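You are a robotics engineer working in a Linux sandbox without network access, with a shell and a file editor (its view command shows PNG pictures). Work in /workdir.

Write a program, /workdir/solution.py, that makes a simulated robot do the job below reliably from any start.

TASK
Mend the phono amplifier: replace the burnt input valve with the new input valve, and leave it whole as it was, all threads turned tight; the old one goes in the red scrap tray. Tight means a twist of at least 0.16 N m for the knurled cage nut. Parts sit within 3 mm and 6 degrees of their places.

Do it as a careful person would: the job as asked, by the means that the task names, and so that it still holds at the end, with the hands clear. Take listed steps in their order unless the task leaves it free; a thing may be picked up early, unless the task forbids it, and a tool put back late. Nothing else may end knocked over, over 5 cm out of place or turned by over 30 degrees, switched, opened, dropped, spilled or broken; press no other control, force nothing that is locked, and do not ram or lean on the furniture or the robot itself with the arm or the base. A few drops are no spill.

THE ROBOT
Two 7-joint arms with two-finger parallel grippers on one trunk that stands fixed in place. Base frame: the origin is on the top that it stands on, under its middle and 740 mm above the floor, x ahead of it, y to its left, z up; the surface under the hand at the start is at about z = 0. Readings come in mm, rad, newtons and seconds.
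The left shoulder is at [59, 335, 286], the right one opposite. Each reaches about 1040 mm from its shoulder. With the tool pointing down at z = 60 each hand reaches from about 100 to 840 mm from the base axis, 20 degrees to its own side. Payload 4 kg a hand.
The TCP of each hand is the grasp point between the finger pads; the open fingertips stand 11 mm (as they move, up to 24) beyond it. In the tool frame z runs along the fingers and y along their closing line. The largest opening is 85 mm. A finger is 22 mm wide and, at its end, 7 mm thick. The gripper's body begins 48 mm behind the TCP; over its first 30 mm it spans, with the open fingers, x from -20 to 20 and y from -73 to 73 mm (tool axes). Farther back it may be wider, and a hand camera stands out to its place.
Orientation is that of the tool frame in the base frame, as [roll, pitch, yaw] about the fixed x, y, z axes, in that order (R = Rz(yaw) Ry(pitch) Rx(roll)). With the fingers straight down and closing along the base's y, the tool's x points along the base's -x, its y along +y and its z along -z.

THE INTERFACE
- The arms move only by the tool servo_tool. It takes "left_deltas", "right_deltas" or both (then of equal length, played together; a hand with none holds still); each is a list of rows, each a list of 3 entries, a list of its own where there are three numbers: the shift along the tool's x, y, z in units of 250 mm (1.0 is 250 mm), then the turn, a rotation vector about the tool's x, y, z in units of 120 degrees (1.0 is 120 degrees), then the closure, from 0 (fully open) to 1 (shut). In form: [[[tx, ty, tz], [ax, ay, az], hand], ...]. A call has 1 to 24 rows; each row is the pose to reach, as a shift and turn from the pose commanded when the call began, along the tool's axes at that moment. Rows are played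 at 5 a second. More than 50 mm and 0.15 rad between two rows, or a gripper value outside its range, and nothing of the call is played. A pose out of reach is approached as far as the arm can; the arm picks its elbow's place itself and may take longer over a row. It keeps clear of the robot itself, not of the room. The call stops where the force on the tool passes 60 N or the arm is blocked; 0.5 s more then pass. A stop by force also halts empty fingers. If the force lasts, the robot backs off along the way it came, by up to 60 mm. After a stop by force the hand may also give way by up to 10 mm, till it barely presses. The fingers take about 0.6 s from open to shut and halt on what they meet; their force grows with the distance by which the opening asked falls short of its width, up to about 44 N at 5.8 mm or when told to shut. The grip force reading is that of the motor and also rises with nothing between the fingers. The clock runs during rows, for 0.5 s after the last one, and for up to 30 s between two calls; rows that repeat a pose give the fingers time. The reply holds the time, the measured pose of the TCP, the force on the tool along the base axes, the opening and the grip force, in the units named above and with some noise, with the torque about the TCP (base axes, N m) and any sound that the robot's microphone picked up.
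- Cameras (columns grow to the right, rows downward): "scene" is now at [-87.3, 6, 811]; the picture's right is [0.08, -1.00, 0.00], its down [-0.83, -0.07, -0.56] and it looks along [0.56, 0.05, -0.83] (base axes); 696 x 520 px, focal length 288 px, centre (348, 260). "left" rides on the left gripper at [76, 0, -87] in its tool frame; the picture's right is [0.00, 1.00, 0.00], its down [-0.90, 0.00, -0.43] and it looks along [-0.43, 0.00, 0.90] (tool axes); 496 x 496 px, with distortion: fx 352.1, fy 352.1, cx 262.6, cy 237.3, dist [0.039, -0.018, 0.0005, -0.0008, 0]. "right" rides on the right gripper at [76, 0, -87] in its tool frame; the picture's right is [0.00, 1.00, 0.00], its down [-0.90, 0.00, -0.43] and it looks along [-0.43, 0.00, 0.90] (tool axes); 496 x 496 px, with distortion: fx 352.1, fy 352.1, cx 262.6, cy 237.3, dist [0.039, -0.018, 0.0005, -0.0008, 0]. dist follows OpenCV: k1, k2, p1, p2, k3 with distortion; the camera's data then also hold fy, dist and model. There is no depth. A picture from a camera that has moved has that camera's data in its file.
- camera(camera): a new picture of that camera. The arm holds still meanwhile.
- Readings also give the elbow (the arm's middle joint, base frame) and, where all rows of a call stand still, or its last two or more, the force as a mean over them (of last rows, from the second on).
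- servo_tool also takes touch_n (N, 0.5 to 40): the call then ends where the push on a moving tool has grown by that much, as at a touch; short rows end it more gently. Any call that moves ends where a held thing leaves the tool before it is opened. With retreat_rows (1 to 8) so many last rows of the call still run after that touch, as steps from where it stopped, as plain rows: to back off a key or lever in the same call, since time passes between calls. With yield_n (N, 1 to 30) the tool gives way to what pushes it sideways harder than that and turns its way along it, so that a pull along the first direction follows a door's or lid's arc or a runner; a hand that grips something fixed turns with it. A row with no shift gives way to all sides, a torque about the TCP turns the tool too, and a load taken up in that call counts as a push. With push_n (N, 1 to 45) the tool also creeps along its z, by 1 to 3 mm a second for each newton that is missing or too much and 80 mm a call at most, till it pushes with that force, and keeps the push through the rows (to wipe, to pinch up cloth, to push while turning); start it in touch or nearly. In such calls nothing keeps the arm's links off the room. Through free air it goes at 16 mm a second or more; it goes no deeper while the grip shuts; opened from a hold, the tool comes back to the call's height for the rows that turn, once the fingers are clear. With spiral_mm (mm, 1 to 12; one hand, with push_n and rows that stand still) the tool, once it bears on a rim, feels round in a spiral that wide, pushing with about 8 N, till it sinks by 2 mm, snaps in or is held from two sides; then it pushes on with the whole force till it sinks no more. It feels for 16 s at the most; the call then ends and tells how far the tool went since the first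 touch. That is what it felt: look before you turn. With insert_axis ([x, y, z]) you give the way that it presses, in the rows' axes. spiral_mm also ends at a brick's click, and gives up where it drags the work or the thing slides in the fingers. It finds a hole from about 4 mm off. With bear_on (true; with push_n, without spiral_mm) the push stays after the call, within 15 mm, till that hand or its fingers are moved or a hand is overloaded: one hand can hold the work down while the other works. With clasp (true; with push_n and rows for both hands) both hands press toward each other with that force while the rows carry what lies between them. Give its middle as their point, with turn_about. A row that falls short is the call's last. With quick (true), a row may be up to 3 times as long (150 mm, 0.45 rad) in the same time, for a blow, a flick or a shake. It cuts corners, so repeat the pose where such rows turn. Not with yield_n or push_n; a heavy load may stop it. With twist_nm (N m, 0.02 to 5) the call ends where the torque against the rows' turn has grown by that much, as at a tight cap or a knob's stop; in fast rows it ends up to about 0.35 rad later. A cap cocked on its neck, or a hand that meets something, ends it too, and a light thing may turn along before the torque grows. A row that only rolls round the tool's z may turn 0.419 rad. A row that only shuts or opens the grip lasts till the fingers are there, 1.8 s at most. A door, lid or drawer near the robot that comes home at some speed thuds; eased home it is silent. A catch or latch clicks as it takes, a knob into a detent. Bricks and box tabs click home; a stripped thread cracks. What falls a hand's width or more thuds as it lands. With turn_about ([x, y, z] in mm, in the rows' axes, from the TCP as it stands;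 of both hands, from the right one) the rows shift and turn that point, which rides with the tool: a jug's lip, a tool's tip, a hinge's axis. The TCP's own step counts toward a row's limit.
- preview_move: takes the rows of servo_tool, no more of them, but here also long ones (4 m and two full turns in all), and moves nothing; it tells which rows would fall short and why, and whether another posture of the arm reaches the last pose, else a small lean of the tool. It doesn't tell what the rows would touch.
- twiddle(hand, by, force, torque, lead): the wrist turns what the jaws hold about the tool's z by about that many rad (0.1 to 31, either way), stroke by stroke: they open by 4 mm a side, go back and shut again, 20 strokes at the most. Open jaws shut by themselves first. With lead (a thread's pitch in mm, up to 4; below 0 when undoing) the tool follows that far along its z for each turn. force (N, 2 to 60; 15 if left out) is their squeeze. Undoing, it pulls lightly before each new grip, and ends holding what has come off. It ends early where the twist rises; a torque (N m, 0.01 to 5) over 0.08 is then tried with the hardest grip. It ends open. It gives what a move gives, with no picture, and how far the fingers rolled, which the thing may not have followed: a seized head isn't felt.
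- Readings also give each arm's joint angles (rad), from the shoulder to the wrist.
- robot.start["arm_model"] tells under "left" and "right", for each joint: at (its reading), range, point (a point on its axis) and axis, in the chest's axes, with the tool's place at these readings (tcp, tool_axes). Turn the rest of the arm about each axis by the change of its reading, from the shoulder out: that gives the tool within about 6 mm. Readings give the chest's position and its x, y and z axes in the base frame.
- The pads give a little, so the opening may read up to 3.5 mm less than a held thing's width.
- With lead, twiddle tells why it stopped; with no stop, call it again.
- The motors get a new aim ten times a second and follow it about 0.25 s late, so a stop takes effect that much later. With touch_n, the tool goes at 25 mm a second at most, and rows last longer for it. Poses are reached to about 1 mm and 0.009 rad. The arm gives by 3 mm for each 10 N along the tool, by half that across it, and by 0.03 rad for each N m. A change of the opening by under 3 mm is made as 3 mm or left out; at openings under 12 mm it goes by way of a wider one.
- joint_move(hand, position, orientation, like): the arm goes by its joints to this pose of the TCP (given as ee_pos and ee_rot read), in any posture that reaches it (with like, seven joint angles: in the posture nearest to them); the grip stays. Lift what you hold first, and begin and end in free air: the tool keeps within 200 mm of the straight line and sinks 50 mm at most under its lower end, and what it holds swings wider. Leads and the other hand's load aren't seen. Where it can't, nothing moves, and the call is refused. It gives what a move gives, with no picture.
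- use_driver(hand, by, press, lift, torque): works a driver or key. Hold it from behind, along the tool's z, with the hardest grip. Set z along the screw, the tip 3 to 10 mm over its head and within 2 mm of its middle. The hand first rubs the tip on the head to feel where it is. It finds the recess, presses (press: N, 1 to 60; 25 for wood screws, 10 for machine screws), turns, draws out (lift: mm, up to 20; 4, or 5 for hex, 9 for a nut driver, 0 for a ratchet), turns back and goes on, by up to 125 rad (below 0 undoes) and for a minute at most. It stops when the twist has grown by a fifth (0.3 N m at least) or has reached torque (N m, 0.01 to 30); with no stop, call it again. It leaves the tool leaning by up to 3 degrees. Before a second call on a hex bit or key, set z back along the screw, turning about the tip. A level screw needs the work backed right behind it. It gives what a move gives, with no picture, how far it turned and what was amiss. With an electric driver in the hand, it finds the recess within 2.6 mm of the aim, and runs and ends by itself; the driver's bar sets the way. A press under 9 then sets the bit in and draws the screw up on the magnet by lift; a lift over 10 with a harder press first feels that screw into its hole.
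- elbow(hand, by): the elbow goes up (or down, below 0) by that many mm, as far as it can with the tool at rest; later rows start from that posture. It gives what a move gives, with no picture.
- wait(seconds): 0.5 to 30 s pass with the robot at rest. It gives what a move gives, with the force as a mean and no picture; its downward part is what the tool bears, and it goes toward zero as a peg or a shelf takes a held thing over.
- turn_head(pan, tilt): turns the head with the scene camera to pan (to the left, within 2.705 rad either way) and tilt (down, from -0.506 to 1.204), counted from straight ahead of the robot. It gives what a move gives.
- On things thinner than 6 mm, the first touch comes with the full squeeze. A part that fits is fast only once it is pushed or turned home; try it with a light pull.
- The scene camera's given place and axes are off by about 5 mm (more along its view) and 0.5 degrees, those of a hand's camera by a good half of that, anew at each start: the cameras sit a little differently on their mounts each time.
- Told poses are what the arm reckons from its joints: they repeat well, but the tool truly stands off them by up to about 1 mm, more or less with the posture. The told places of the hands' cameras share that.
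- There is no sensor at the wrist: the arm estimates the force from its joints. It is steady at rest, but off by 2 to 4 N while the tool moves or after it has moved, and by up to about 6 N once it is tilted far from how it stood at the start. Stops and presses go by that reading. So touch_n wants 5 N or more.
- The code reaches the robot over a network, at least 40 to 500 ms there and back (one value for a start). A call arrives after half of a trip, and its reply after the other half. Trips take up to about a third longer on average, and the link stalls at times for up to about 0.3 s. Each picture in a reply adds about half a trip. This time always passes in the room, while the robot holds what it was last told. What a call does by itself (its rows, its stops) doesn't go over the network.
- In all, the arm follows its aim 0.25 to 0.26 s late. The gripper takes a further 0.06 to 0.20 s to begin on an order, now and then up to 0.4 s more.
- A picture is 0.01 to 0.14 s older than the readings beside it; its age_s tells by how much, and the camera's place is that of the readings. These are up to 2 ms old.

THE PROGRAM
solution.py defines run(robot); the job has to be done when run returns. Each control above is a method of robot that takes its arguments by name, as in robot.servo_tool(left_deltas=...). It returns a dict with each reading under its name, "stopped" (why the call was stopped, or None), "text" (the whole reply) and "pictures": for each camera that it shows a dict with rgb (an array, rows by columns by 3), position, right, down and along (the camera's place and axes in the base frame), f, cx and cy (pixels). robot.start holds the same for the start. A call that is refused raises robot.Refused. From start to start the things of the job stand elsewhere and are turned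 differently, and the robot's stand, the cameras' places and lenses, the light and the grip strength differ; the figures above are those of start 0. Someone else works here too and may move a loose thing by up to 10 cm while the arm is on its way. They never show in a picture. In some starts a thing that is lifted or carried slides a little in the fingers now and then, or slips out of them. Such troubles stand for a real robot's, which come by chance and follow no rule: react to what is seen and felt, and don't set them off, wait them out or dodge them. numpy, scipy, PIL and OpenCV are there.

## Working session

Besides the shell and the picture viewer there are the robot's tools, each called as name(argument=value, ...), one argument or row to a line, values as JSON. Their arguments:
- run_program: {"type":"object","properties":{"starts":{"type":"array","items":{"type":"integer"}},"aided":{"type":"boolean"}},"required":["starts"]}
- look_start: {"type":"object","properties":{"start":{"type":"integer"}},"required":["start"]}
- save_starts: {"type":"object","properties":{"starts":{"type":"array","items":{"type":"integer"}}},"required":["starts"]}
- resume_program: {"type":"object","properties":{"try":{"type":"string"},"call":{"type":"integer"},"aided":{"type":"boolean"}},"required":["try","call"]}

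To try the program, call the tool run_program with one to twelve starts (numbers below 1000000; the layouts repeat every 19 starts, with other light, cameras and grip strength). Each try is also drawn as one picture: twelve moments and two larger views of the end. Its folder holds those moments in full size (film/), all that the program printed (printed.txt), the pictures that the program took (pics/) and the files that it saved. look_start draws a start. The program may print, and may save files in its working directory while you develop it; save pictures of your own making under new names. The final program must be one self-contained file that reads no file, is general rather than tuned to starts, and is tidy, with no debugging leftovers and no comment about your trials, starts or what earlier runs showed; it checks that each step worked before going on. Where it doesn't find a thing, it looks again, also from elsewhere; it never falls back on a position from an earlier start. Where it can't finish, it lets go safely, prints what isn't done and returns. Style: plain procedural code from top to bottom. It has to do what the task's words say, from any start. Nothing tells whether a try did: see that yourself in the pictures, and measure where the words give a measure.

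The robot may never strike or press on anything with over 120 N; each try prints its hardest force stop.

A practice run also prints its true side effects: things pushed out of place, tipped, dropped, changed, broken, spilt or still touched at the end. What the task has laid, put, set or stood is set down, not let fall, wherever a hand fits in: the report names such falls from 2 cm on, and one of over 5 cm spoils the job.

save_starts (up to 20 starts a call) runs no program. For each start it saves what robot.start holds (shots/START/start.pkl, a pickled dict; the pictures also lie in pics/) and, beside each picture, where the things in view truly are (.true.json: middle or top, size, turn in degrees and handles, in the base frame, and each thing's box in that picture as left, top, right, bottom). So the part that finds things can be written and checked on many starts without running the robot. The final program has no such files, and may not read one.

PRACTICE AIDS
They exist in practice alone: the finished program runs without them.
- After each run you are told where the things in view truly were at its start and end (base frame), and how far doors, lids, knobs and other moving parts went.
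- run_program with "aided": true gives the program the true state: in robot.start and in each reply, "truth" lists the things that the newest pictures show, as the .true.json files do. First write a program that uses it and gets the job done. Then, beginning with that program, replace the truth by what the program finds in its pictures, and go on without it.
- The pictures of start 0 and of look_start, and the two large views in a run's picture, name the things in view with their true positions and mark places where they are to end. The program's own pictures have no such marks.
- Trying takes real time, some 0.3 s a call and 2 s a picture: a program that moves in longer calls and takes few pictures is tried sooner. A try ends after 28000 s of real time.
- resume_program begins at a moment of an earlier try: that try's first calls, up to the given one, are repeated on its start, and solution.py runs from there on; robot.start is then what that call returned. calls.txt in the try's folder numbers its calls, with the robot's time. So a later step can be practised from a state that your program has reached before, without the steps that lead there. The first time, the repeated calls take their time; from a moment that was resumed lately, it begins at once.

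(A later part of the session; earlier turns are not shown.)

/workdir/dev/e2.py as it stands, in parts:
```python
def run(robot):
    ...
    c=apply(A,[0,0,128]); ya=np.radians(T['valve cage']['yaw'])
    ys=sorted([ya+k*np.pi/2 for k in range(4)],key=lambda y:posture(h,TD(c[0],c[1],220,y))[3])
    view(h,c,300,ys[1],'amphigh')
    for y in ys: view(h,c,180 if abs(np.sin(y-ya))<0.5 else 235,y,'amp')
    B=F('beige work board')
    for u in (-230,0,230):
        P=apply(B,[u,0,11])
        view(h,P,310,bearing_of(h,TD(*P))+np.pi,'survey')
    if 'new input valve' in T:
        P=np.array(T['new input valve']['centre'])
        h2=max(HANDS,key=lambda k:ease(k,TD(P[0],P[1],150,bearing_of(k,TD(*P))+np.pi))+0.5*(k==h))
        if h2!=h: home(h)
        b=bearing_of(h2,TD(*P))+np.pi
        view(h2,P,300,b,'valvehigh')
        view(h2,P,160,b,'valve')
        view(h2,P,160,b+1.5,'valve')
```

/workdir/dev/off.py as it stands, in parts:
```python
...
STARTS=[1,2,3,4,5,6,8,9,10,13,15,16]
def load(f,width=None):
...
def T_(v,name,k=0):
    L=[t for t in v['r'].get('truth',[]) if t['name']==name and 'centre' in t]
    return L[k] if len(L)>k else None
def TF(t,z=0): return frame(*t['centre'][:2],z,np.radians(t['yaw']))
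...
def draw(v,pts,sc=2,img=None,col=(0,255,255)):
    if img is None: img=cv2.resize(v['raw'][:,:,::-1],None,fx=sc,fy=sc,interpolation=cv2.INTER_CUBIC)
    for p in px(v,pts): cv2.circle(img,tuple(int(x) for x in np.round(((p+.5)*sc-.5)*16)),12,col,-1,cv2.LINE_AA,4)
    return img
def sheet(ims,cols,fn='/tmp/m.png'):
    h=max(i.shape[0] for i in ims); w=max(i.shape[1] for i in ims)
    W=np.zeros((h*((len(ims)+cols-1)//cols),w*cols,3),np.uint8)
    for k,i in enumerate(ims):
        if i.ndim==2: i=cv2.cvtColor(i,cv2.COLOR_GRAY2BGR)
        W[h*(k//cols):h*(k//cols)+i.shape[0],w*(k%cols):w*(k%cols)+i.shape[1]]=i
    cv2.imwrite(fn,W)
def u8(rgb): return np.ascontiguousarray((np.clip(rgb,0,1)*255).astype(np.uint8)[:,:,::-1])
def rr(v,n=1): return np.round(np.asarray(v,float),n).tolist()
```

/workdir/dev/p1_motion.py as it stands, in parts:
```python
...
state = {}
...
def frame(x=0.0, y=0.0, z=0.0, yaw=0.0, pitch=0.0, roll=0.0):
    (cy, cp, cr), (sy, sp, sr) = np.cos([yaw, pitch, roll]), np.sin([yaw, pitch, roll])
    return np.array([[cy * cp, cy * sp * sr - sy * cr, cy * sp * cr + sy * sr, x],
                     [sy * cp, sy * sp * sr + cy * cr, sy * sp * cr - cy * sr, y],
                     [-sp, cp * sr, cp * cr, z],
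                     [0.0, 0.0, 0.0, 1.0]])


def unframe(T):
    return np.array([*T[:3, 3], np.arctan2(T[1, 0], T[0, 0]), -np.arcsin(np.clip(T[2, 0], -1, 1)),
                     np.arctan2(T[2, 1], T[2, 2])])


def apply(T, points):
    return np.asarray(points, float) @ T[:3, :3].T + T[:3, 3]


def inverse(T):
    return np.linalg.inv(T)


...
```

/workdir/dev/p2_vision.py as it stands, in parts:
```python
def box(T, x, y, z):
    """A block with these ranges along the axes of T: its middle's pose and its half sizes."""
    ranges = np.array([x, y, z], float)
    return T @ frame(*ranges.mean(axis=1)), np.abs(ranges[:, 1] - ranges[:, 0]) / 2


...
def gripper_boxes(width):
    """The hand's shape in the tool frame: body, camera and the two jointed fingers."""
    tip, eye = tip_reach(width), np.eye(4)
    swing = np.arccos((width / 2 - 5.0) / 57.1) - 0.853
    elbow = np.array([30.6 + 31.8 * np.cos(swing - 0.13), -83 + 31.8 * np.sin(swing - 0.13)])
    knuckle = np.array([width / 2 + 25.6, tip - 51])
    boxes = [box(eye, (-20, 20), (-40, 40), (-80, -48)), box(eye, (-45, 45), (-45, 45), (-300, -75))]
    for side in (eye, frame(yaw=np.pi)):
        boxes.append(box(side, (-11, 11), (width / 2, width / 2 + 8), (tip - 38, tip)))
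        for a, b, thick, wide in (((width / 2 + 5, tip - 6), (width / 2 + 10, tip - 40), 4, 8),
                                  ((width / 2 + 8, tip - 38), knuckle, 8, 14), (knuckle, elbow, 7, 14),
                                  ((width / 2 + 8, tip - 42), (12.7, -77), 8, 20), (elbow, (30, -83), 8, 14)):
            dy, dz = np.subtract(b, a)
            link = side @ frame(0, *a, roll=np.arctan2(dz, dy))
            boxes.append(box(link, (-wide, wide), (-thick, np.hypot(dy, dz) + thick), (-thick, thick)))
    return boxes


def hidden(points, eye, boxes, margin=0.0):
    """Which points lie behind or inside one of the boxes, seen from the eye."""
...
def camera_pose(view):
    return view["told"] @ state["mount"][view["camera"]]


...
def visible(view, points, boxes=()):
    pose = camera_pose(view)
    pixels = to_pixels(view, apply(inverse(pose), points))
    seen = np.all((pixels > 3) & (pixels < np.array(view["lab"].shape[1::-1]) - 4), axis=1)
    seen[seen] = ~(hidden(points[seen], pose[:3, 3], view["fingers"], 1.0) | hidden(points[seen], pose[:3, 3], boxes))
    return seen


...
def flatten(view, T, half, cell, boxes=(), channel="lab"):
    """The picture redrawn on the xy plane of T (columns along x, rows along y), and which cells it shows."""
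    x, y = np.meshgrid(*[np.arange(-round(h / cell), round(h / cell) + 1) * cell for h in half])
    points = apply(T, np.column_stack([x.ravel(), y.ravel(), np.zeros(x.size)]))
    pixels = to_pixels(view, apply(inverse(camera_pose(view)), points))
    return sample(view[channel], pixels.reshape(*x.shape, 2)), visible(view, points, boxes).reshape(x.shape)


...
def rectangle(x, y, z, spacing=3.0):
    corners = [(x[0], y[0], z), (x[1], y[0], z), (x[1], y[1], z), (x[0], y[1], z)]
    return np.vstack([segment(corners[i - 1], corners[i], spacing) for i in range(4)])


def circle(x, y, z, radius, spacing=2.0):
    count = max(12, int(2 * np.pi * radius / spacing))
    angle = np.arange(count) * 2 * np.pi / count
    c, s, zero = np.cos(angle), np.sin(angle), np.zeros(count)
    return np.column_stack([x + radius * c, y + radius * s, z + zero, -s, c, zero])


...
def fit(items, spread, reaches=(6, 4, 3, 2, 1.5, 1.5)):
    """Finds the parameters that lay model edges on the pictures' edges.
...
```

```bash
cd /workdir; cat runs/011_start1/log.txt | sed 's/  */ /g'
```

```text
start T [344.2 151.3 391.3 -0.0016 0.002 0.0016] C [267.6 151.9 478.4 1.5695 -0.0006 2.6986] M [ 76.7749 0.6165 -86.9458 1.5705 -0.001 -0.445 ]
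 wait [344.2 151.4 391.4 -0.0016 0.002 -0.0006] [0.194, 0.068, -0.393, 1.524, 0.026, 1.557, 2.555]
 wait [344.2 151.4 391.4 -0.0016 0.002 -0.0006] [0.194, 0.068, -0.393, 1.524, 0.026, 1.557, 2.555]
 wait [344.2 151.4 391.4 -0.0016 0.002 0.0016] [0.194, 0.068, -0.393, 1.524, 0.026, 1.557, 2.555]
rest T [344.2 151.4 391.4 -0.0016 0.002 0.0016] C [267.6 152. 478.5 1.5702 -0.0004 2.6982] M [ 76.7749 0.6165 -86.9458 1.5698 -0.0012 -0.4454]
rest T [344.2 151.4 391.4 -0.0016 0.002 0.0016] C [267.6 152. 478.5 1.5702 -0.0004 2.6982] M [ 76.7749 0.6165 -86.9458 1.5698 -0.0012 -0.4454]
moved1 T [344. 152.5 391.5 -0.0016 0.002 0.0016] C [267.6 153. 478.2 1.5699 -0.0006 2.6984] M [ 76.5739 0.5162 -86.5463 1.5701 -0.001 -0.4452]
 wait [343.9 152.3 391.5 -0.0016 0.002 0.0016] [0.192, 0.066, -0.393, 1.527, 0.024, 1.557, 2.559]
 wait [343.9 152.3 391.5 -0.0016 0.002 0.0016] [0.192, 0.066, -0.393, 1.527, 0.024, 1.557, 2.559]
rest T [343.9 152.3 391.5 -0.0016 0.002 0.0016] C [267.6 152.9 478.2 1.5696 -0.0006 2.6984] M [ 76.4741 0.6163 -86.5464 1.5704 -0.001 -0.4452]
moved1 T [344.7 153.9 391.3 -0.0016 0.002 0.0016] C [268.1 154.1 478.2 1.5697 -0.0004 2.6987] M [ 76.7739 0.2162 -86.7464 1.5703 -0.0012 -0.4449]
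 wait [344.6 153.8 391.4 -0.0016 0.002 0.0016] [0.188, 0.066, -0.391, 1.527, 0.024, 1.557, 2.564]
 wait [344.6 153.7 391.4 -0.0016 0.002 0.0016] [0.188, 0.065, -0.391, 1.527, 0.024, 1.557, 2.564]
rest T [344.6 153.7 391.4 -0.0016 0.002 0.0016] C [268.1 154.1 478.2 1.5694 -0.0004 2.6986] M [ 76.674 0.4162 -86.6463 1.5706 -0.0012 -0.445 ]
moved3 T [344.9 156.4 391.1 -0.0004 0.002 -0.0006] C [268.2 157.1 478.1 1.5703 -0.0002 2.6983] M [ 76.8741 0.6173 -86.8468 1.5709 0.0008 -0.4453]
 wait [344.9 156.1 391. -0.0016 0.002 0.0016] [0.185, 0.063, -0.387, 1.531, 0.023, 1.555, 2.573]
 wait [344.8 156.1 391. -0.0016 0.002 0.0016] [0.185, 0.063, -0.387, 1.531, 0.023, 1.555, 2.573]
rest T [344.8 156.1 391. -0.0016 0.002 0.0016] C [268.2 157. 478. 1.5698 -0.0004 2.6985] M [ 76.7752 0.9163 -86.8453 1.5702 -0.0012 -0.4451]
moved10 T [344.5 166.2 391.2 -0.0016 -0. -0.0006] C [268.2 167. 478.2 1.57 0.0002 2.698 ] M [ 76.3012 0.6269 -87.0004 1.57 0.0004 -0.4436]
 wait [344.6 166.1 391. -0.0016 0.002 0.0016] [0.166, 0.049, -0.374, 1.545, 0.017, 1.555, 2.604]
 wait [344.6 166.2 391. -0.0016 0.002 0.0016] [0.166, 0.049, -0.374, 1.545, 0.017, 1.555, 2.604]
rest T [344.6 166.2 391. -0.0016 0.002 0.0016] C [268.2 166.8 478.1 1.5696 -0.0004 2.6984] M [ 76.5749 0.6168 -86.9462 1.5704 -0.0012 -0.4452]
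moved30 T [344.3 196.7 392. -0.0016 0.002 -0.0016] C [267.9 197.5 478.7 1.5701 0.0013 2.6984] M [ 76.5744 0.5405 -86.548 1.5699 0.0003 -0.4452]
 wait [344.3 196.3 391.8 -0.0016 0.002 0.0006] [0.11, 0.01, -0.328, 1.578, 0.003, 1.557, 2.705]
 wait [344.3 196.3 391.9 -0.0016 0.002 0.0006] [0.11, 0.01, -0.328, 1.578, 0.003, 1.557, 2.705]
rest T [344.3 196.3 391.9 -0.0016 0.002 0.0006] C [267.9 197.1 478.6 1.5697 -0.0002 2.6987] M [ 76.5744 0.7296 -86.5466 1.5703 -0.0004 -0.4448]
null T [344.3 196.3 391.9 -0.0016 0.002 0.0006] C [267.9 197.1 478.6 1.5697 -0.0002 2.6988] M [ 76.5744 0.7296 -86.5466 1.5703 -0.0004 -0.4448]
null T [344.3 196.3 391.9 -0.0016 0.002 0.0006] C [267.9 197.1 478.6 1.5698 -0.0002 2.6988] M [ 76.5744 0.7296 -86.5466 1.5702 -0.0004 -0.4448]
null T [344.3 196.3 391.9 -0.0016 0.002 0.0006] C [267.9 197.1 478.6 1.5698 -0.0002 2.6987] M [ 76.5744 0.7296 -86.5466 1.5702 -0.0004 -0.4448]
rolled T [344.4 196.6 391.7 -1.2046 -0. -0.0036] C [316.8 268.2 478.7 0.3676 0.0033 2.699 ] M [ 76.7353 -0.4444 -86.999 1.5694 0.0003 -0.4426]
 wait [344.2 196.6 391.6 -1.2006 0.004 -0.0016] [-0.51, 0.787, -2.08, 1.562, 0.717, 1.932, 2.911]
 wait [344.2 196.6 391.5 -1.2006 0.004 -0.0036] [-0.51, 0.787, -2.08, 1.562, 0.717, 1.932, 2.911]
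rest T [344.2 196.6 391.5 -1.2006 0.004 -0.0036] C [316.7 268.1 478.7 0.3699 0.003 2.7001] M [ 76.954 -0.0801 -86.8932 1.5711 0.0006 -0.4455]
```

```bash
cd /workdir/dev; cat > p3_models.py <<'E'
CAMERA_MOUNT = frame(76.4, 0.0, -87.0, np.pi / 2, 0.0, -0.4444)
E
cat > t1.py <<'E'
from off import *
np.set_printoptions(suppress=True,linewidth=200)
# bundle with cage+nuts, then report per-feature radial residuals
I=np.eye(4)
def cage_e(): return np.vstack([rectangle((-100,100),(-27,27),128)]+[circle(u,0,128,7) for u in(-50,0,50)])
def nut_e(u): return np.vstack([circle(u,0,140,12),circle(u,0,140,2.6,1)])
out=[];ims=[]
for s in STARTS:
    V=[load(f) for f in sorted(glob.glob(f'../runs/010_start{s}/s*_amp*.png'))]; h=V[0]['camera']
    state['mount'][h]=I; A=TF(T_(V[0],'valve cage'))
    for it in range(2):
        items=[]
        M0=state['mount'][h]
        for v in V:
            nb=[box(A,(u-12,u+12),(-12,12),(128,139)) for u in(-88,88)]
            for k,(E,B) in enumerate(((cage_e(),nb),(nut_e(-88),[]),(nut_e(88),[]))):
                E=E[visible(v,apply(A,E[:,:3]),B)]
                def po(p,v=v,k=k,A=A,M0=M0):
                    ex=I if k==0 else frame(p[7+2*k],p[8+2*k])
                    return inverse(v['told']@M0@frame(*p[:6]))@A@frame(p[6],p[7],0,p[8])@ex
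                items.append((v,E,po))
        p,q=fit(items,[3,3,3,.006,.006,.006,5,5,.05,1,1,1,1],(14,10,6,4,3,2,1.5) if it==0 else (2,1.5,1.5))
        state['mount'][h]=M0@frame(*p[:6]); A=A@frame(p[6],p[7],0,p[8])
    m=unframe(state['mount'][h]); t=T_(V[0],'valve cage')
    qs=[]
    for v in V:
        E=cage_e();E=E[visible(v,apply(A,E[:,:3]),nb)]
        pp,qq=fit([(v,E,lambda p:inverse(camera_pose(v))@A@frame(*p))],[2,2,2,.02],(2,1.5)); qs.append(rr(pp[:3],2))
    print(s,h[0],len(V),'q%.2f'%q,'mount',rr(m[:3]),rr(np.degrees(m[3:]),2),'err',rr(A[:2,3]-t['centre'][:2]),'%.2f'%(np.degrees(unframe(A)[3])-t['yaw']),'nuts',rr(p[9:],2),qs)
    out.append((s,h,state['mount'][h],A))
    if s in(1,8):
        for v in V[:3]:
            E=np.vstack([cage_e(),nut_e(-88),nut_e(88)]); P=apply(A,E[:,:3]); im=draw(v,P[visible(v,P)],1.3)
            g=np.mgrid[0:496:6,0:496:6].reshape(2,-1).T; C=camera_pose(v); R=apply(C,np.c_[(g-v['centre'])/352,np.ones(len(g))]*300)
            for a in g[hidden(R,C[:3,3],v['fingers'],1)]: cv2.circle(im,(int(a[0]*1.3),int(a[1]*1.3)),1,(255,0,255),-1)
            ims.append(im)
pickle.dump(out,open('cal.pkl','wb')); sheet(ims,3)
E
time python t1.py
```

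```text
1 l 4 q0.75 mount [3.8, -0.4, -8.3] [-0.15, -0.31, -0.16] err [-1.1, 1.2] 0.14 nuts [-0.47, -0.03, -0.78, -0.02] [[0.07, -0.01, 0.18], [-0.16, -0.01, -0.37], [-0.03, -0.08, 0.13], [0.19, 0.01, 0.03]]
2 l 4 q0.78 mount [-2.4, -0.8, -2.0] [0.14, -0.18, -0.07] err [0.4, -0.8] 0.26 nuts [0.34, 0.05, 0.27, 0.01] [[-0.05, 0.02, 0.09], [-0.39, 0.01, 0.15], [0.03, -0.09, 0.04], [0.07, -0.01, 0.1]]
3 l 5 q0.77 mount [-1.4, 2.0, 0.5] [0.45, -0.03, -0.07] err [0.4, -0.1] -0.39 nuts [0.35, -0.04, 0.24, -0.07] [[0.21, 0.03, 0.28], [-0.18, -0.05, -0.0], [-0.08, 0.04, 0.04], [0.13, -0.29, 0.29], [-0.18, 0.04, -0.02]]
4 r 5 q0.76 mount [-2.6, 2.6, -5.4] [0.48, 0.07, 0.09] err [-0.5, 0.2] -0.06 nuts [0.28, 0.08, 0.15, -0.02] [[0.61, 0.03, 0.06], [0.0, 0.15, -0.28], [-0.03, -0.06, -0.15], [0.05, -0.06, 0.41], [-0.05, -0.15, 0.55]]
5 l 4 q0.77 mount [-0.7, 0.6, -0.1] [-0.23, 0.04, -0.33] err [-0.8, 1.2] 0.42 nuts [0.2, -0.05, 0.13, -0.05] [[0.14, 0.0, -0.46], [0.03, 0.01, -0.05], [-0.19, -0.17, 0.15], [-0.26, 0.02, 0.04]]
6 l 4 q0.76 mount [-0.5, 1.1, -3.6] [0.14, 0.14, 0.13] err [-0.8, -1.7] -0.77 nuts [0.69, 0.1, 0.48, -0.02] [[-0.22, -0.03, 0.12], [-0.2, 0.01, 0.06], [-0.04, -0.11, 0.22], [0.13, 0.02, -0.15]]
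8 l 5 q0.73 mount [2.2, 3.0, -1.1] [0.23, 0.04, 0.05] err [-0.5, 0.5] -0.53 nuts [0.18, -0.12, 0.07, -0.09] [[0.16, 0.07, 0.48], [-0.34, 0.1, 0.21], [-0.05, -0.01, 0.07], [-0.07, -0.18, 0.16], [0.03, -0.04, -0.39]]
9 l 4 q0.77 mount [1.9, 1.9, -1.8] [-0.17, -0.18, 0.3] err [-0.4, -1.3] -0.05 nuts [-0.22, -0.01, -0.2, 0.01] [[0.32, -0.03, -0.2], [-0.17, 0.03, -0.04], [-0.03, -0.12, 0.09], [0.15, 0.02, 0.02]]
10 l 4 q0.82 mount [0.3, 1.3, 1.5] [-0.06, -0.22, 0.02] err [-0.9, 0.6] 0.38 nuts [0.32, -0.15, 0.21, -0.11] [[0.02, 0.08, 0.14], [-0.01, -0.0, -0.09], [-0.34, -0.0, 0.24], [0.05, -0.12, 0.15]]
13 r 4 q0.77 mount [1.5, 0.6, -3.4] [0.09, -0.05, -0.11] err [1.4, -0.4] -0.24 nuts [0.43, 0.02, 0.3, 0.08] [[0.54, -0.29, 1.06], [-0.21, 0.03, -0.01], [0.13, -0.04, -0.14], [-0.09, 0.01, -0.08]]
15 l 5 q0.80 mount [-1.0, 0.8, -4.7] [-0.24, 0.08, 0.13] err [-1.2, 0.7] -0.36 nuts [-0.18, -0.0, -0.2, -0.0] [[-0.01, -0.04, 0.27], [-0.3, -0.06, 0.01], [0.12, -0.13, 0.26], [0.21, -0.04, 0.11], [0.08, 0.03, -0.15]]
16 r 4 q0.77 mount [-1.1, 0.4, -2.2] [0.1, 0.04, 0.02] err [-0.8, 0.5] -0.36 nuts [0.05, -0.03, -0.04, -0.08] [[-0.16, 0.01, 0.02], [0.03, -0.11, 0.14], [0.19, -0.02, 0.16], [-0.04, 0.03, -0.09]]
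real	0m3.142s
user	0m3.315s
sys	0m0.064s
```

View /tmp/m.png

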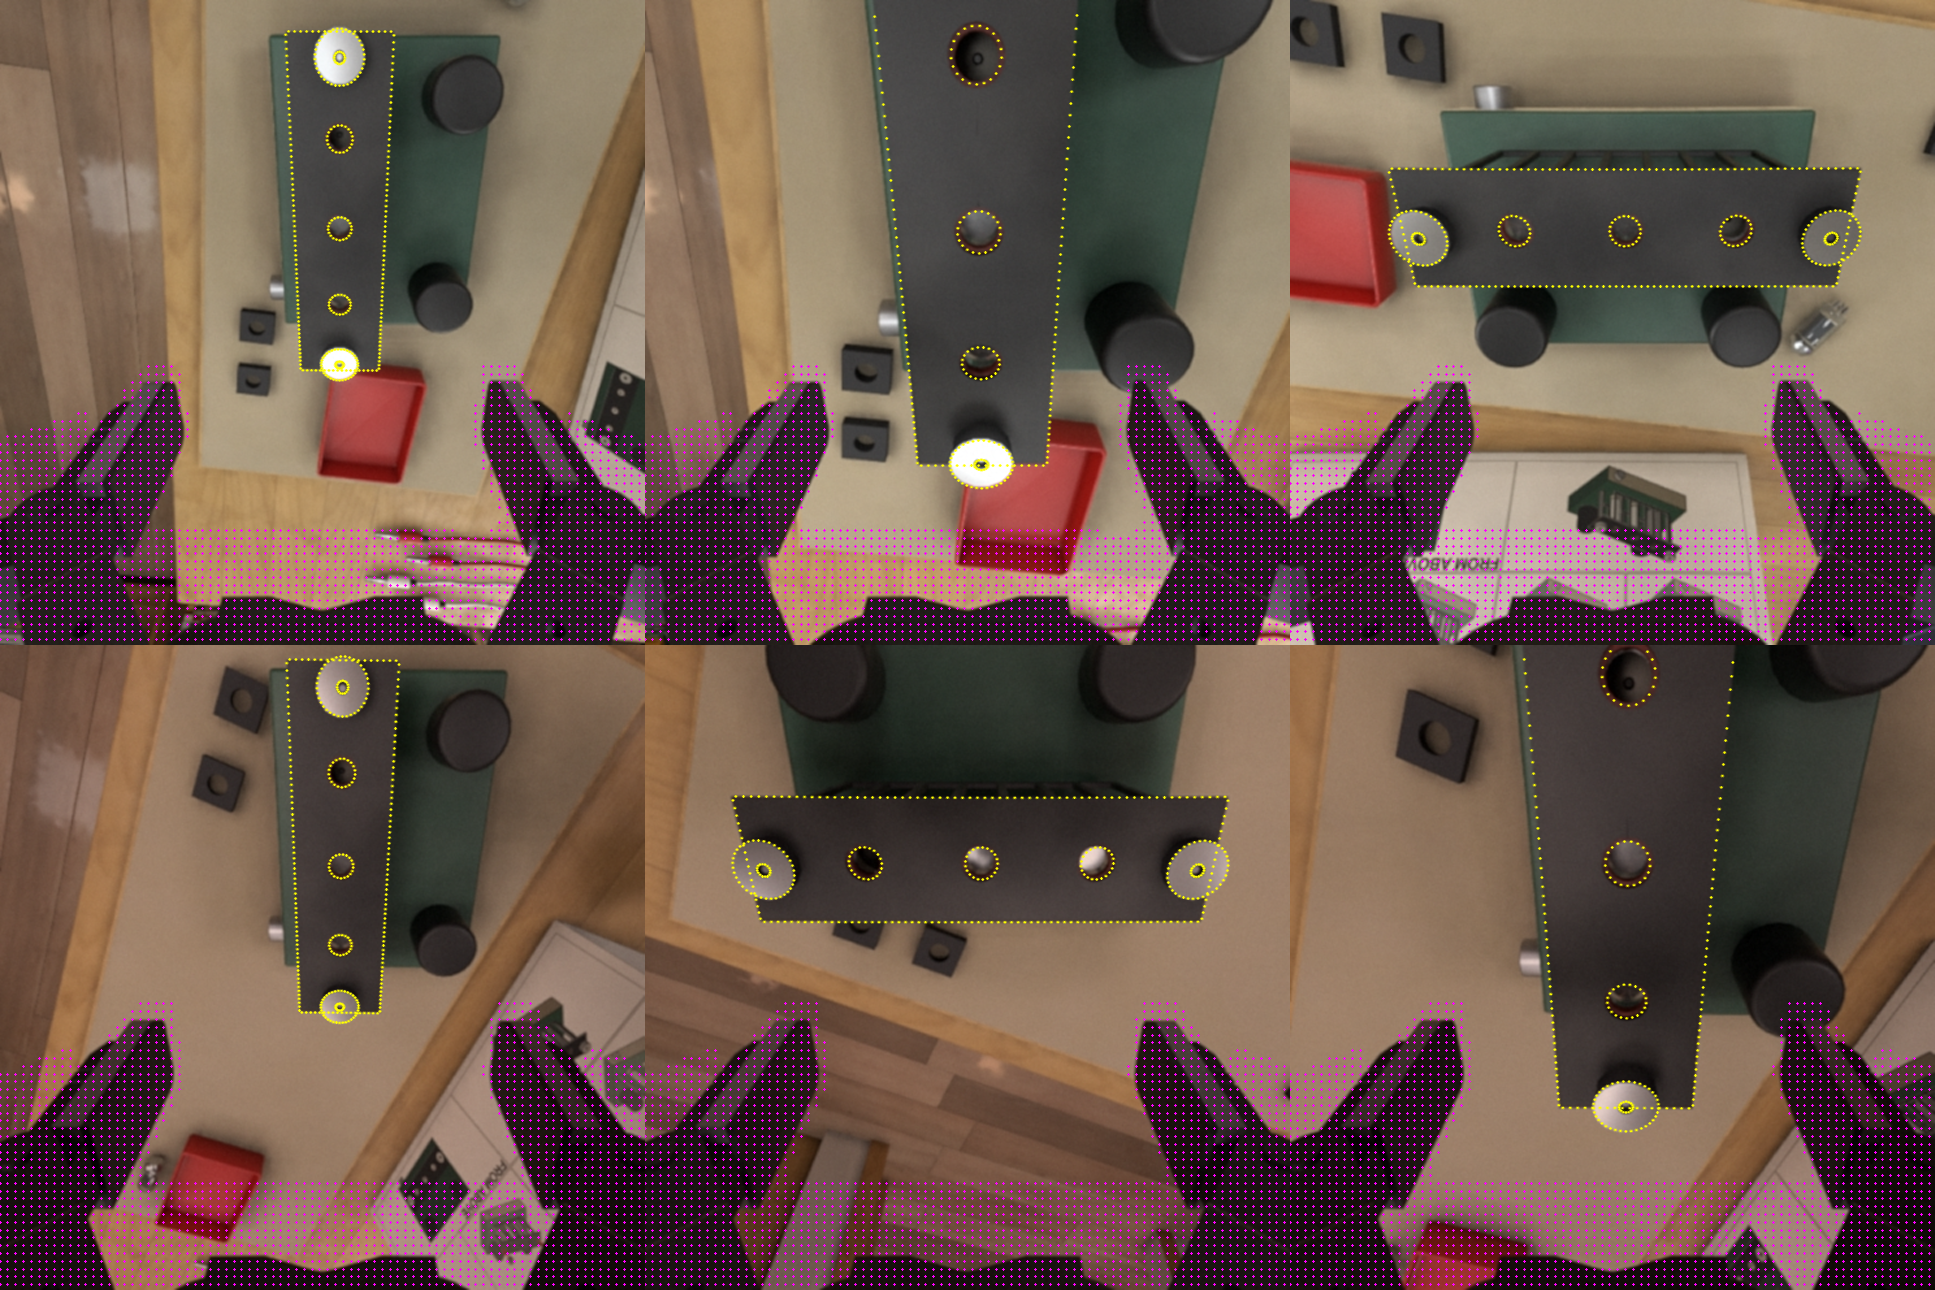

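```bash
cd /workdir/dev; sed -i 's/box(eye, (-45, 45), (-45, 45), (-300, -75))/box(eye, (-38, 38), (-45, 45), (-300, -78))/' p2_vision.py; cat > t2.py <<'E'
from off import *
np.set_printoptions(suppress=True,linewidth=200)
I=np.eye(4)
S=lambda x,y: np.diag([x,y,1,1.])
names='nutz nutr bore hole px py nutu'.split()+'cx0 cx1 cy0 cy1 cz tu tv tz tr'.split()
D=np.array([140,12,2.6,7,100,27,88, -105,105,-53,97,49,70,70,95,22.])
sp=[1,.3,.3,.3,.3,.3,.3, 2,2,2,2,2,3,3,3,2]
cal=pickle.load(open('cal.pkl','rb'))
for rnd in range(3):
  res=[];ims=[]
  for ci,(s,h,M0,A) in enumerate(cal):
    V=[load(f) for f in sorted(glob.glob(f'../runs/010_start{s}/s*_amp*.png'))]; state['mount'][h]=M0
    nb=[box(A,(u-12,u+12),(-12,12),(128,139)) for u in(-88,88)]
    cg=[box(A,(-101,101),(-28,28),(124,129)),box(A,(-80,80),(-28,28),(58,128))]+[box(A,(u-5,u+5),(-5,5),(50,128)) for u in(-88,88)]
    tf=[box(A,(u-22,u+22),(48,92),(49,93)) for u in(-70,70)]
    F=[(rectangle((-1,1),(-1,1),0,.05),lambda d:frame(z=128)@S(d[4],d[5]),nb)]
    F+=[(circle(0,0,0,1,.25),lambda d,u=u:frame(u,0,128)@S(d[3],d[3]),[]) for u in(-50,0,50)]
    for g in(-1,1):
        F+=[(circle(0,0,0,1,.16),lambda d,g=g:frame(g*d[6],0,d[0])@S(d[1],d[1]),[]),(circle(0,0,0,1,.4),lambda d,g=g:frame(g*d[6],0,d[0])@S(d[2],d[2]),[])]
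        F+=[(circle(0,0,0,1,.12),lambda d,g=g:frame(g*d[12],d[13],d[14])@S(d[15],d[15]),cg+nb)]
    F+=[(rectangle((0,1),(0,1),0,.02),lambda d:frame(d[7],d[9],d[11])@S(d[8]-d[7],d[10]-d[9]),cg+tf+nb)]
    items=[]
    for v in V:
        for E,f,B in F:
            E=E[visible(v,apply(A@f(D),E[:,:3]),B)]
            E=E.copy(); E[:,3:]*=0.1
            items.append((v,E,lambda p,v=v,f=f:inverse(v['told']@M0@frame(*p[:6]))@A@frame(p[6],p[7],0,p[8])@f(D+p[9:])))
    p,q=fit(items,[3,3,3,.006,.006,.006,5,5,.05]+sp,(6,4,3,2,1.5) if rnd==0 else (3,2,1.5))
    res.append(D+p[9:]); cal[ci]=(s,h,M0@frame(*p[:6]),A@frame(p[6],p[7],0,p[8]))
    if rnd==2:
        m=unframe(cal[ci][2]); print(s,'%.2f'%q,rr(m[:3]),rr(np.degrees(m[3:]),2),rr(cal[ci][3][:2,3]-T_(V[0],'valve cage')['centre'][:2]))
    if s in(3,) and rnd==2:
        state['mount'][h]=cal[ci][2]
        for v in V[1:5]:
            im=None
            for E,f,B in F:
                P=apply(cal[ci][3]@f(res[-1]),E[:,:3]); im=draw(v,P[visible(v,P,B)][::2],1.9,im)
            ims.append(im)
  D=np.median(res,0); print(dict(zip(names,rr(D,2)))); print(rr(np.std(res,0),2))
pickle.dump(cal,open('cal2.pkl','wb')); sheet(ims,2)
E
time python t2.py
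```

```text
{'nutz': 140.46, 'nutr': 11.88, 'bore': 2.63, 'hole': 7.85, 'px': 99.98, 'py': 27.05, 'nutu': 87.86, 'cx0': -104.73, 'cx1': 104.93, 'cy0': -51.18, 'cy1': 102.8, 'cz': 50.94, 'tu': 69.7, 'tv': 75.64, 'tz': 92.25, 'tr': 21.07}
[0.2, 0.05, 0.04, 0.03, 0.06, 0.04, 0.1, 0.53, 0.74, 1.77, 2.79, 1.51, 0.37, 0.66, 1.71, 0.44]
{'nutz': 140.53, 'nutr': 11.87, 'bore': 2.64, 'hole': 7.9, 'px': 100.0, 'py': 27.05, 'nutu': 87.82, 'cx0': -104.54, 'cx1': 104.45, 'cy0': -50.81, 'cy1': 102.81, 'cz': 51.55, 'tu': 69.84, 'tv': 75.86, 'tz': 92.13, 'tr': 20.91}
[0.22, 0.05, 0.04, 0.03, 0.07, 0.04, 0.1, 0.28, 0.37, 1.0, 0.4, 0.64, 0.17, 0.28, 0.72, 0.3]
1 0.74 [3.9, -0.5, -8.7] [0.58, -0.46, -0.24] [-1.3, 0.8]
2 0.79 [-2.4, -0.6, -2.0] [0.07, -0.15, -0.04] [0.5, -0.7]
3 0.78 [-1.4, 2.1, 0.4] [-0.02, 0.06, -0.09] [0.4, -0.0]
4 0.78 [-2.5, 2.7, -5.8] [0.38, 0.06, 0.09] [-0.6, 0.3]
5 0.75 [-0.7, 0.9, -0.0] [-0.45, 0.1, -0.26] [-0.8, 1.2]
6 0.77 [-0.4, 0.7, -4.1] [-0.07, 0.12, -0.01] [-0.4, -1.3]
8 0.71 [2.2, 2.9, -1.3] [-0.35, 0.15, -0.0] [-0.4, 0.5]
9 0.76 [1.9, 1.2, -1.9] [0.12, -0.26, 0.14] [-0.4, -1.3]
10 0.82 [0.2, 1.5, 1.4] [0.15, -0.25, 0.05] [-0.9, 0.7]
13 0.78 [1.7, 0.8, -3.8] [0.42, -0.19, -0.11] [1.3, -0.1]
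15 0.79 [-1.0, 0.6, -4.6] [-0.47, 0.11, 0.08] [-1.2, 0.6]
16 0.79 [-0.8, 0.2, -2.6] [0.02, -0.01, -0.06] [-0.8, 0.5]
{'nutz': 140.55, 'nutr': 11.87, 'bore': 2.64, 'hole': 7.91, 'px': 100.0, 'py': 27.06, 'nutu': 87.8, 'cx0': -104.51, 'cx1': 104.47, 'cy0': -50.68, 'cy1': 102.75, 'cz': 51.62, 'tu': 69.9, 'tv': 75.91, 'tz': 92.41, 'tr': 20.86}
[0.21, 0.05, 0.04, 0.03, 0.07, 0.04, 0.1, 0.26, 0.36, 0.99, 0.36, 0.58, 0.16, 0.28, 0.65, 0.26]
real	0m13.455s
user	0m24.868s
sys	0m0.128s
```

View /tmp/m.png

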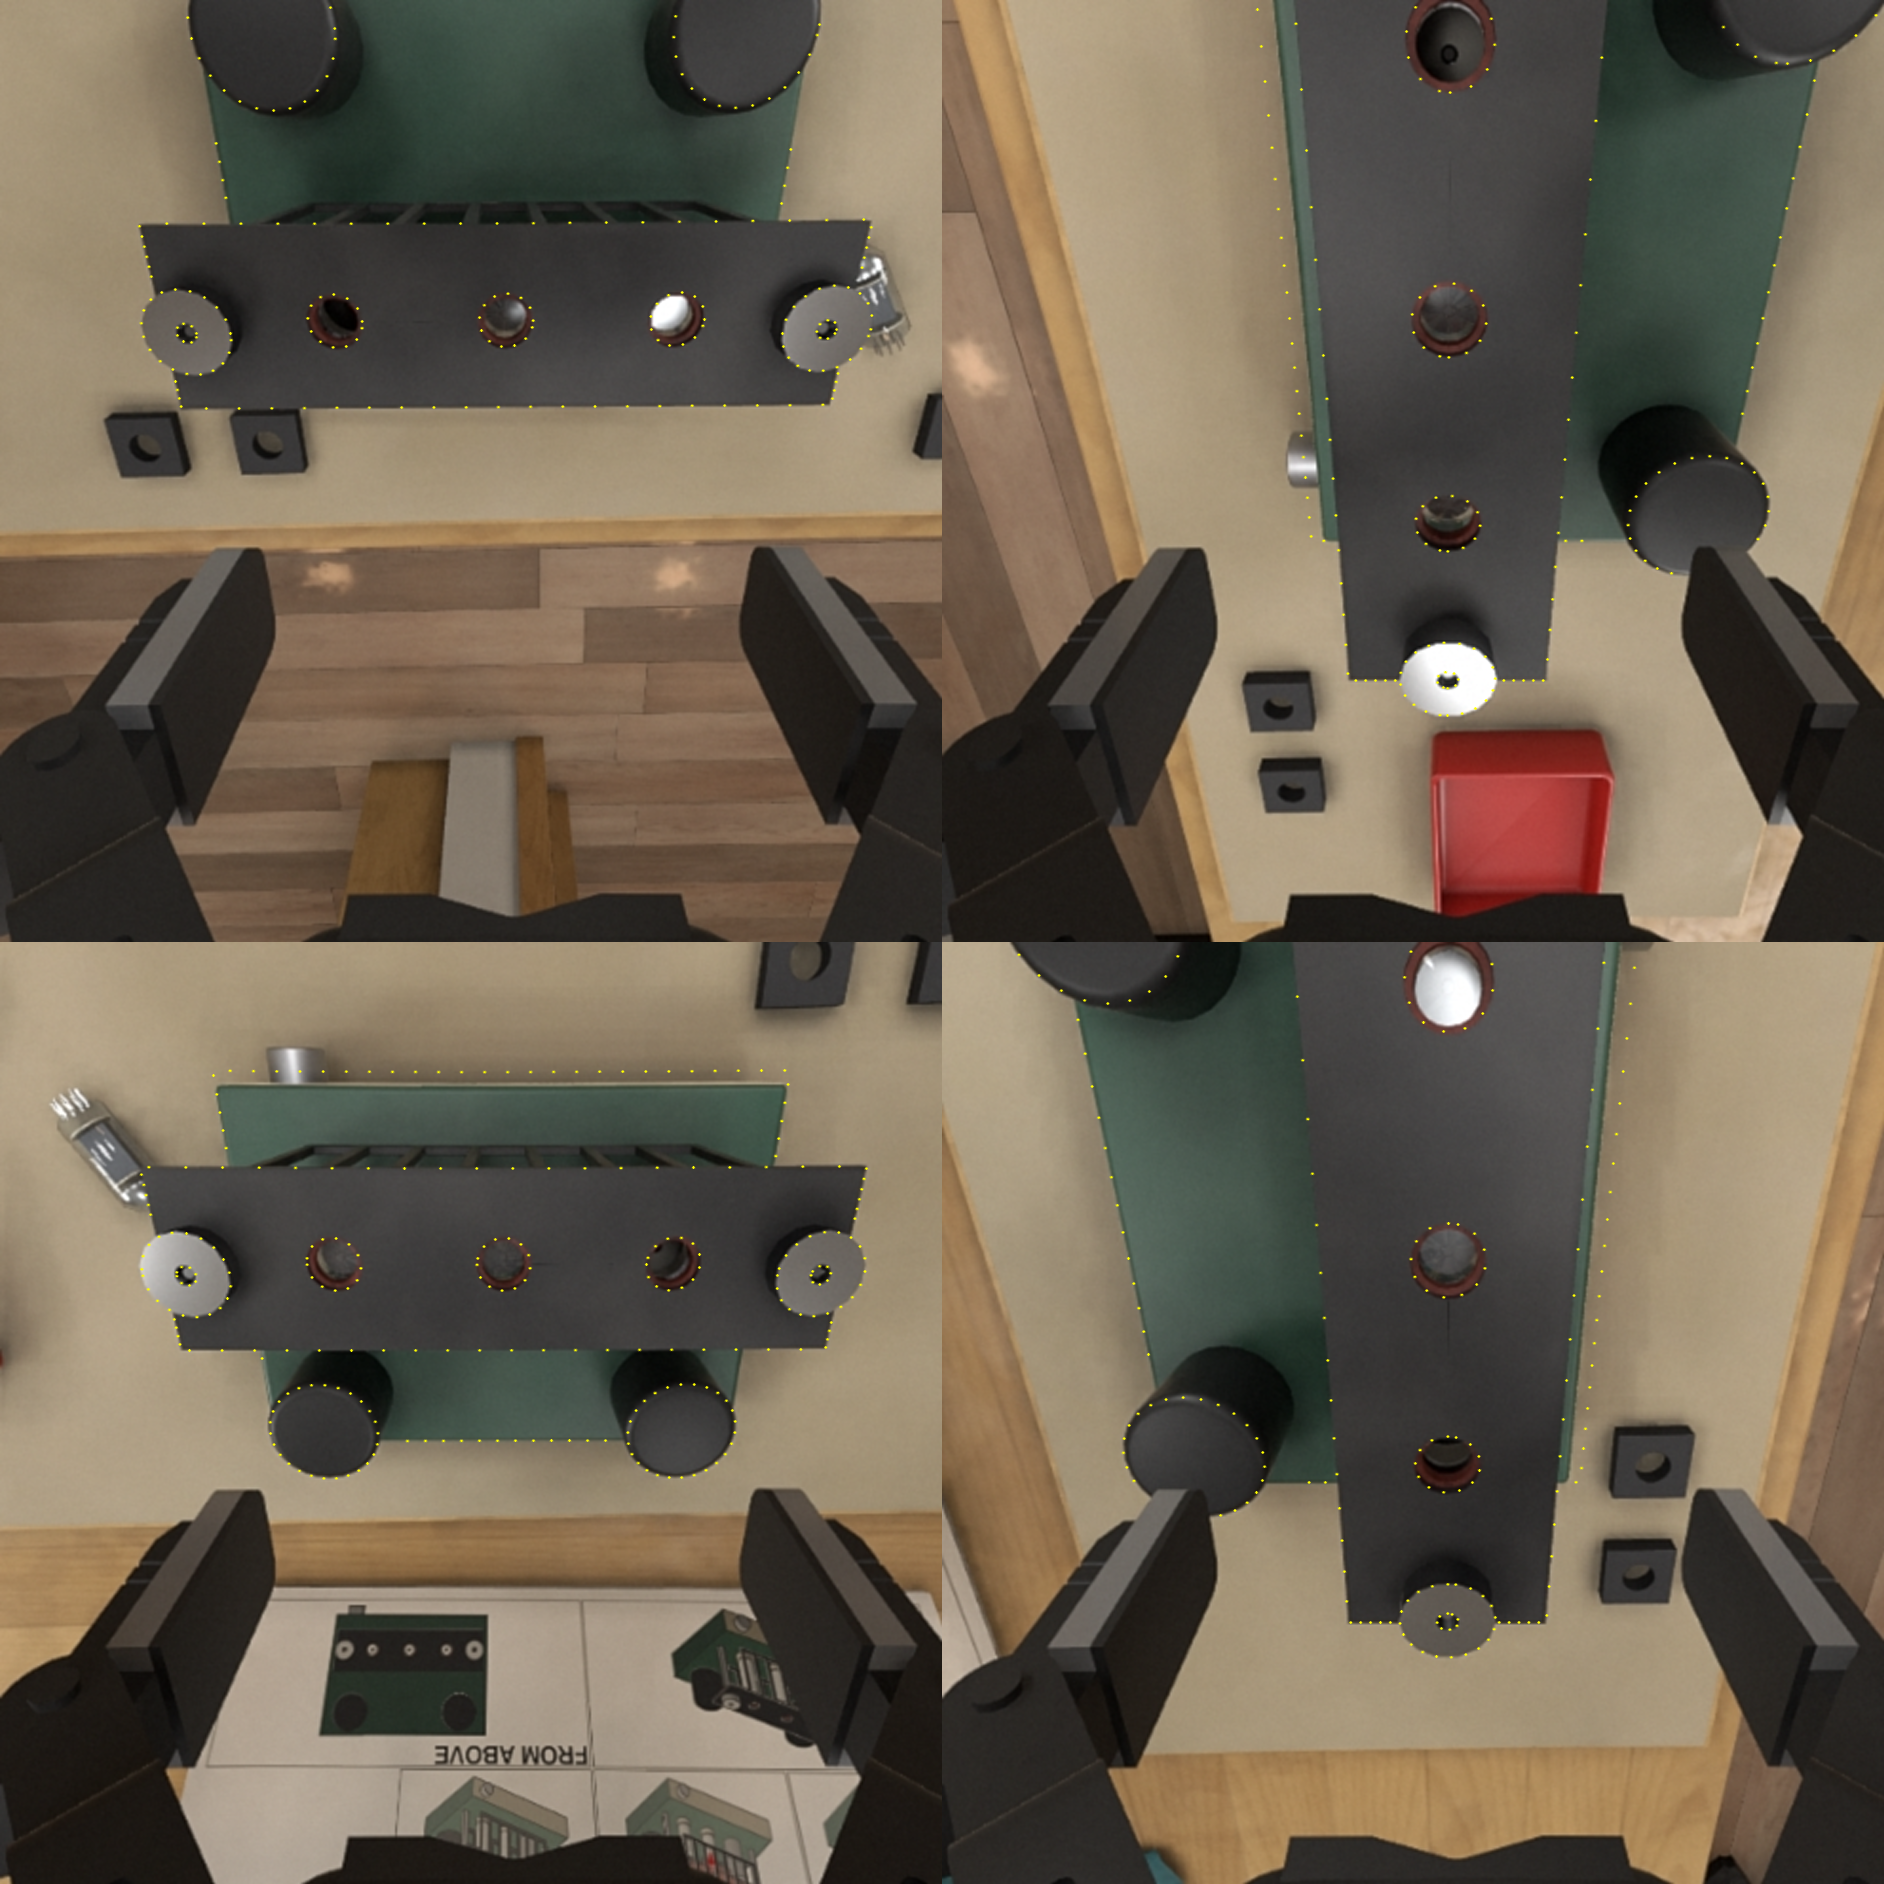

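```bash
cd /workdir/dev; cat > t3.py <<'E'
from off import *
cal={s:(h,M,A) for s,h,M,A in pickle.load(open('cal2.pkl','rb'))}
ims=[]
for s in STARTS:
    state['mount']={k:np.eye(4) for k in ('scene','left','right')}; state['mount'][cal[s][0]]=cal[s][1]
    fs=sorted(glob.glob(f'../runs/010_start{s}/s*_valve*.png'))+sorted(glob.glob(f'../runs/010_start{s}/s*_scene*.png'))
    V=[load(f) for f in fs]; t=[T_(v,'new input valve') for v in V if T_(v,'new input valve')]
    if not t: print(s,'none',fs); continue
    t=t[0]; print(s,t['centre'],t['yaw'],t['tilt'],[v['camera'][0] for v in V],cal[s][0])
    row_=[]
    for v in V:
        im,ok=flatten(v,TF(t,t['centre'][2]),(38,38),0.33,channel='rgb'); im=u8(im*1.15); cv2.putText(im,str(s),(2,14),0,.5,(0,255,255)); cv2.drawMarker(im,(115,115),(0,255,255),0,8); row_.append(im)
    while len(row_)<4: row_.append(row_[0]*0)
    ims+=row_[:4]
sheet(ims,8)
E
python t3.py
```

```text
1 [305.0, -73.0, 21.0] -163.0 92 ['l', 'l', 'l', 's'] left
2 [501.0, -75.0, 21.0] 173.0 92 ['l', 'l', 'l', 's'] left
3 [570.0, 198.0, 21.0] -60.0 92 ['l', 'l', 'l', 's'] left
4 [544.0, 15.0, 21.0] 42.0 92 ['r', 'r', 'r', 's'] right
5 [428.0, 42.0, 21.0] 120.0 92 ['l', 'l', 'l', 's'] left
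6 [660.0, 135.0, 21.0] 64.0 92 ['l', 'l', 's'] left
8 [656.0, 142.0, 21.0] 137.0 90 ['l', 'l', 's'] left
9 [597.0, 329.0, 21.0] 88.0 92 ['l', 'l', 'l', 's'] left
10 [356.0, 216.0, 21.0] 156.0 92 ['l', 'l', 'l', 's'] left
13 [236.0, 103.0, 21.0] -4.0 92 ['r', 'r', 'r', 's'] right
15 [657.0, -44.0, 10.0] 159.0 90 ['r', 'r', 's'] left
16 [686.0, 17.0, 21.0] -149.0 92 ['s'] right
```

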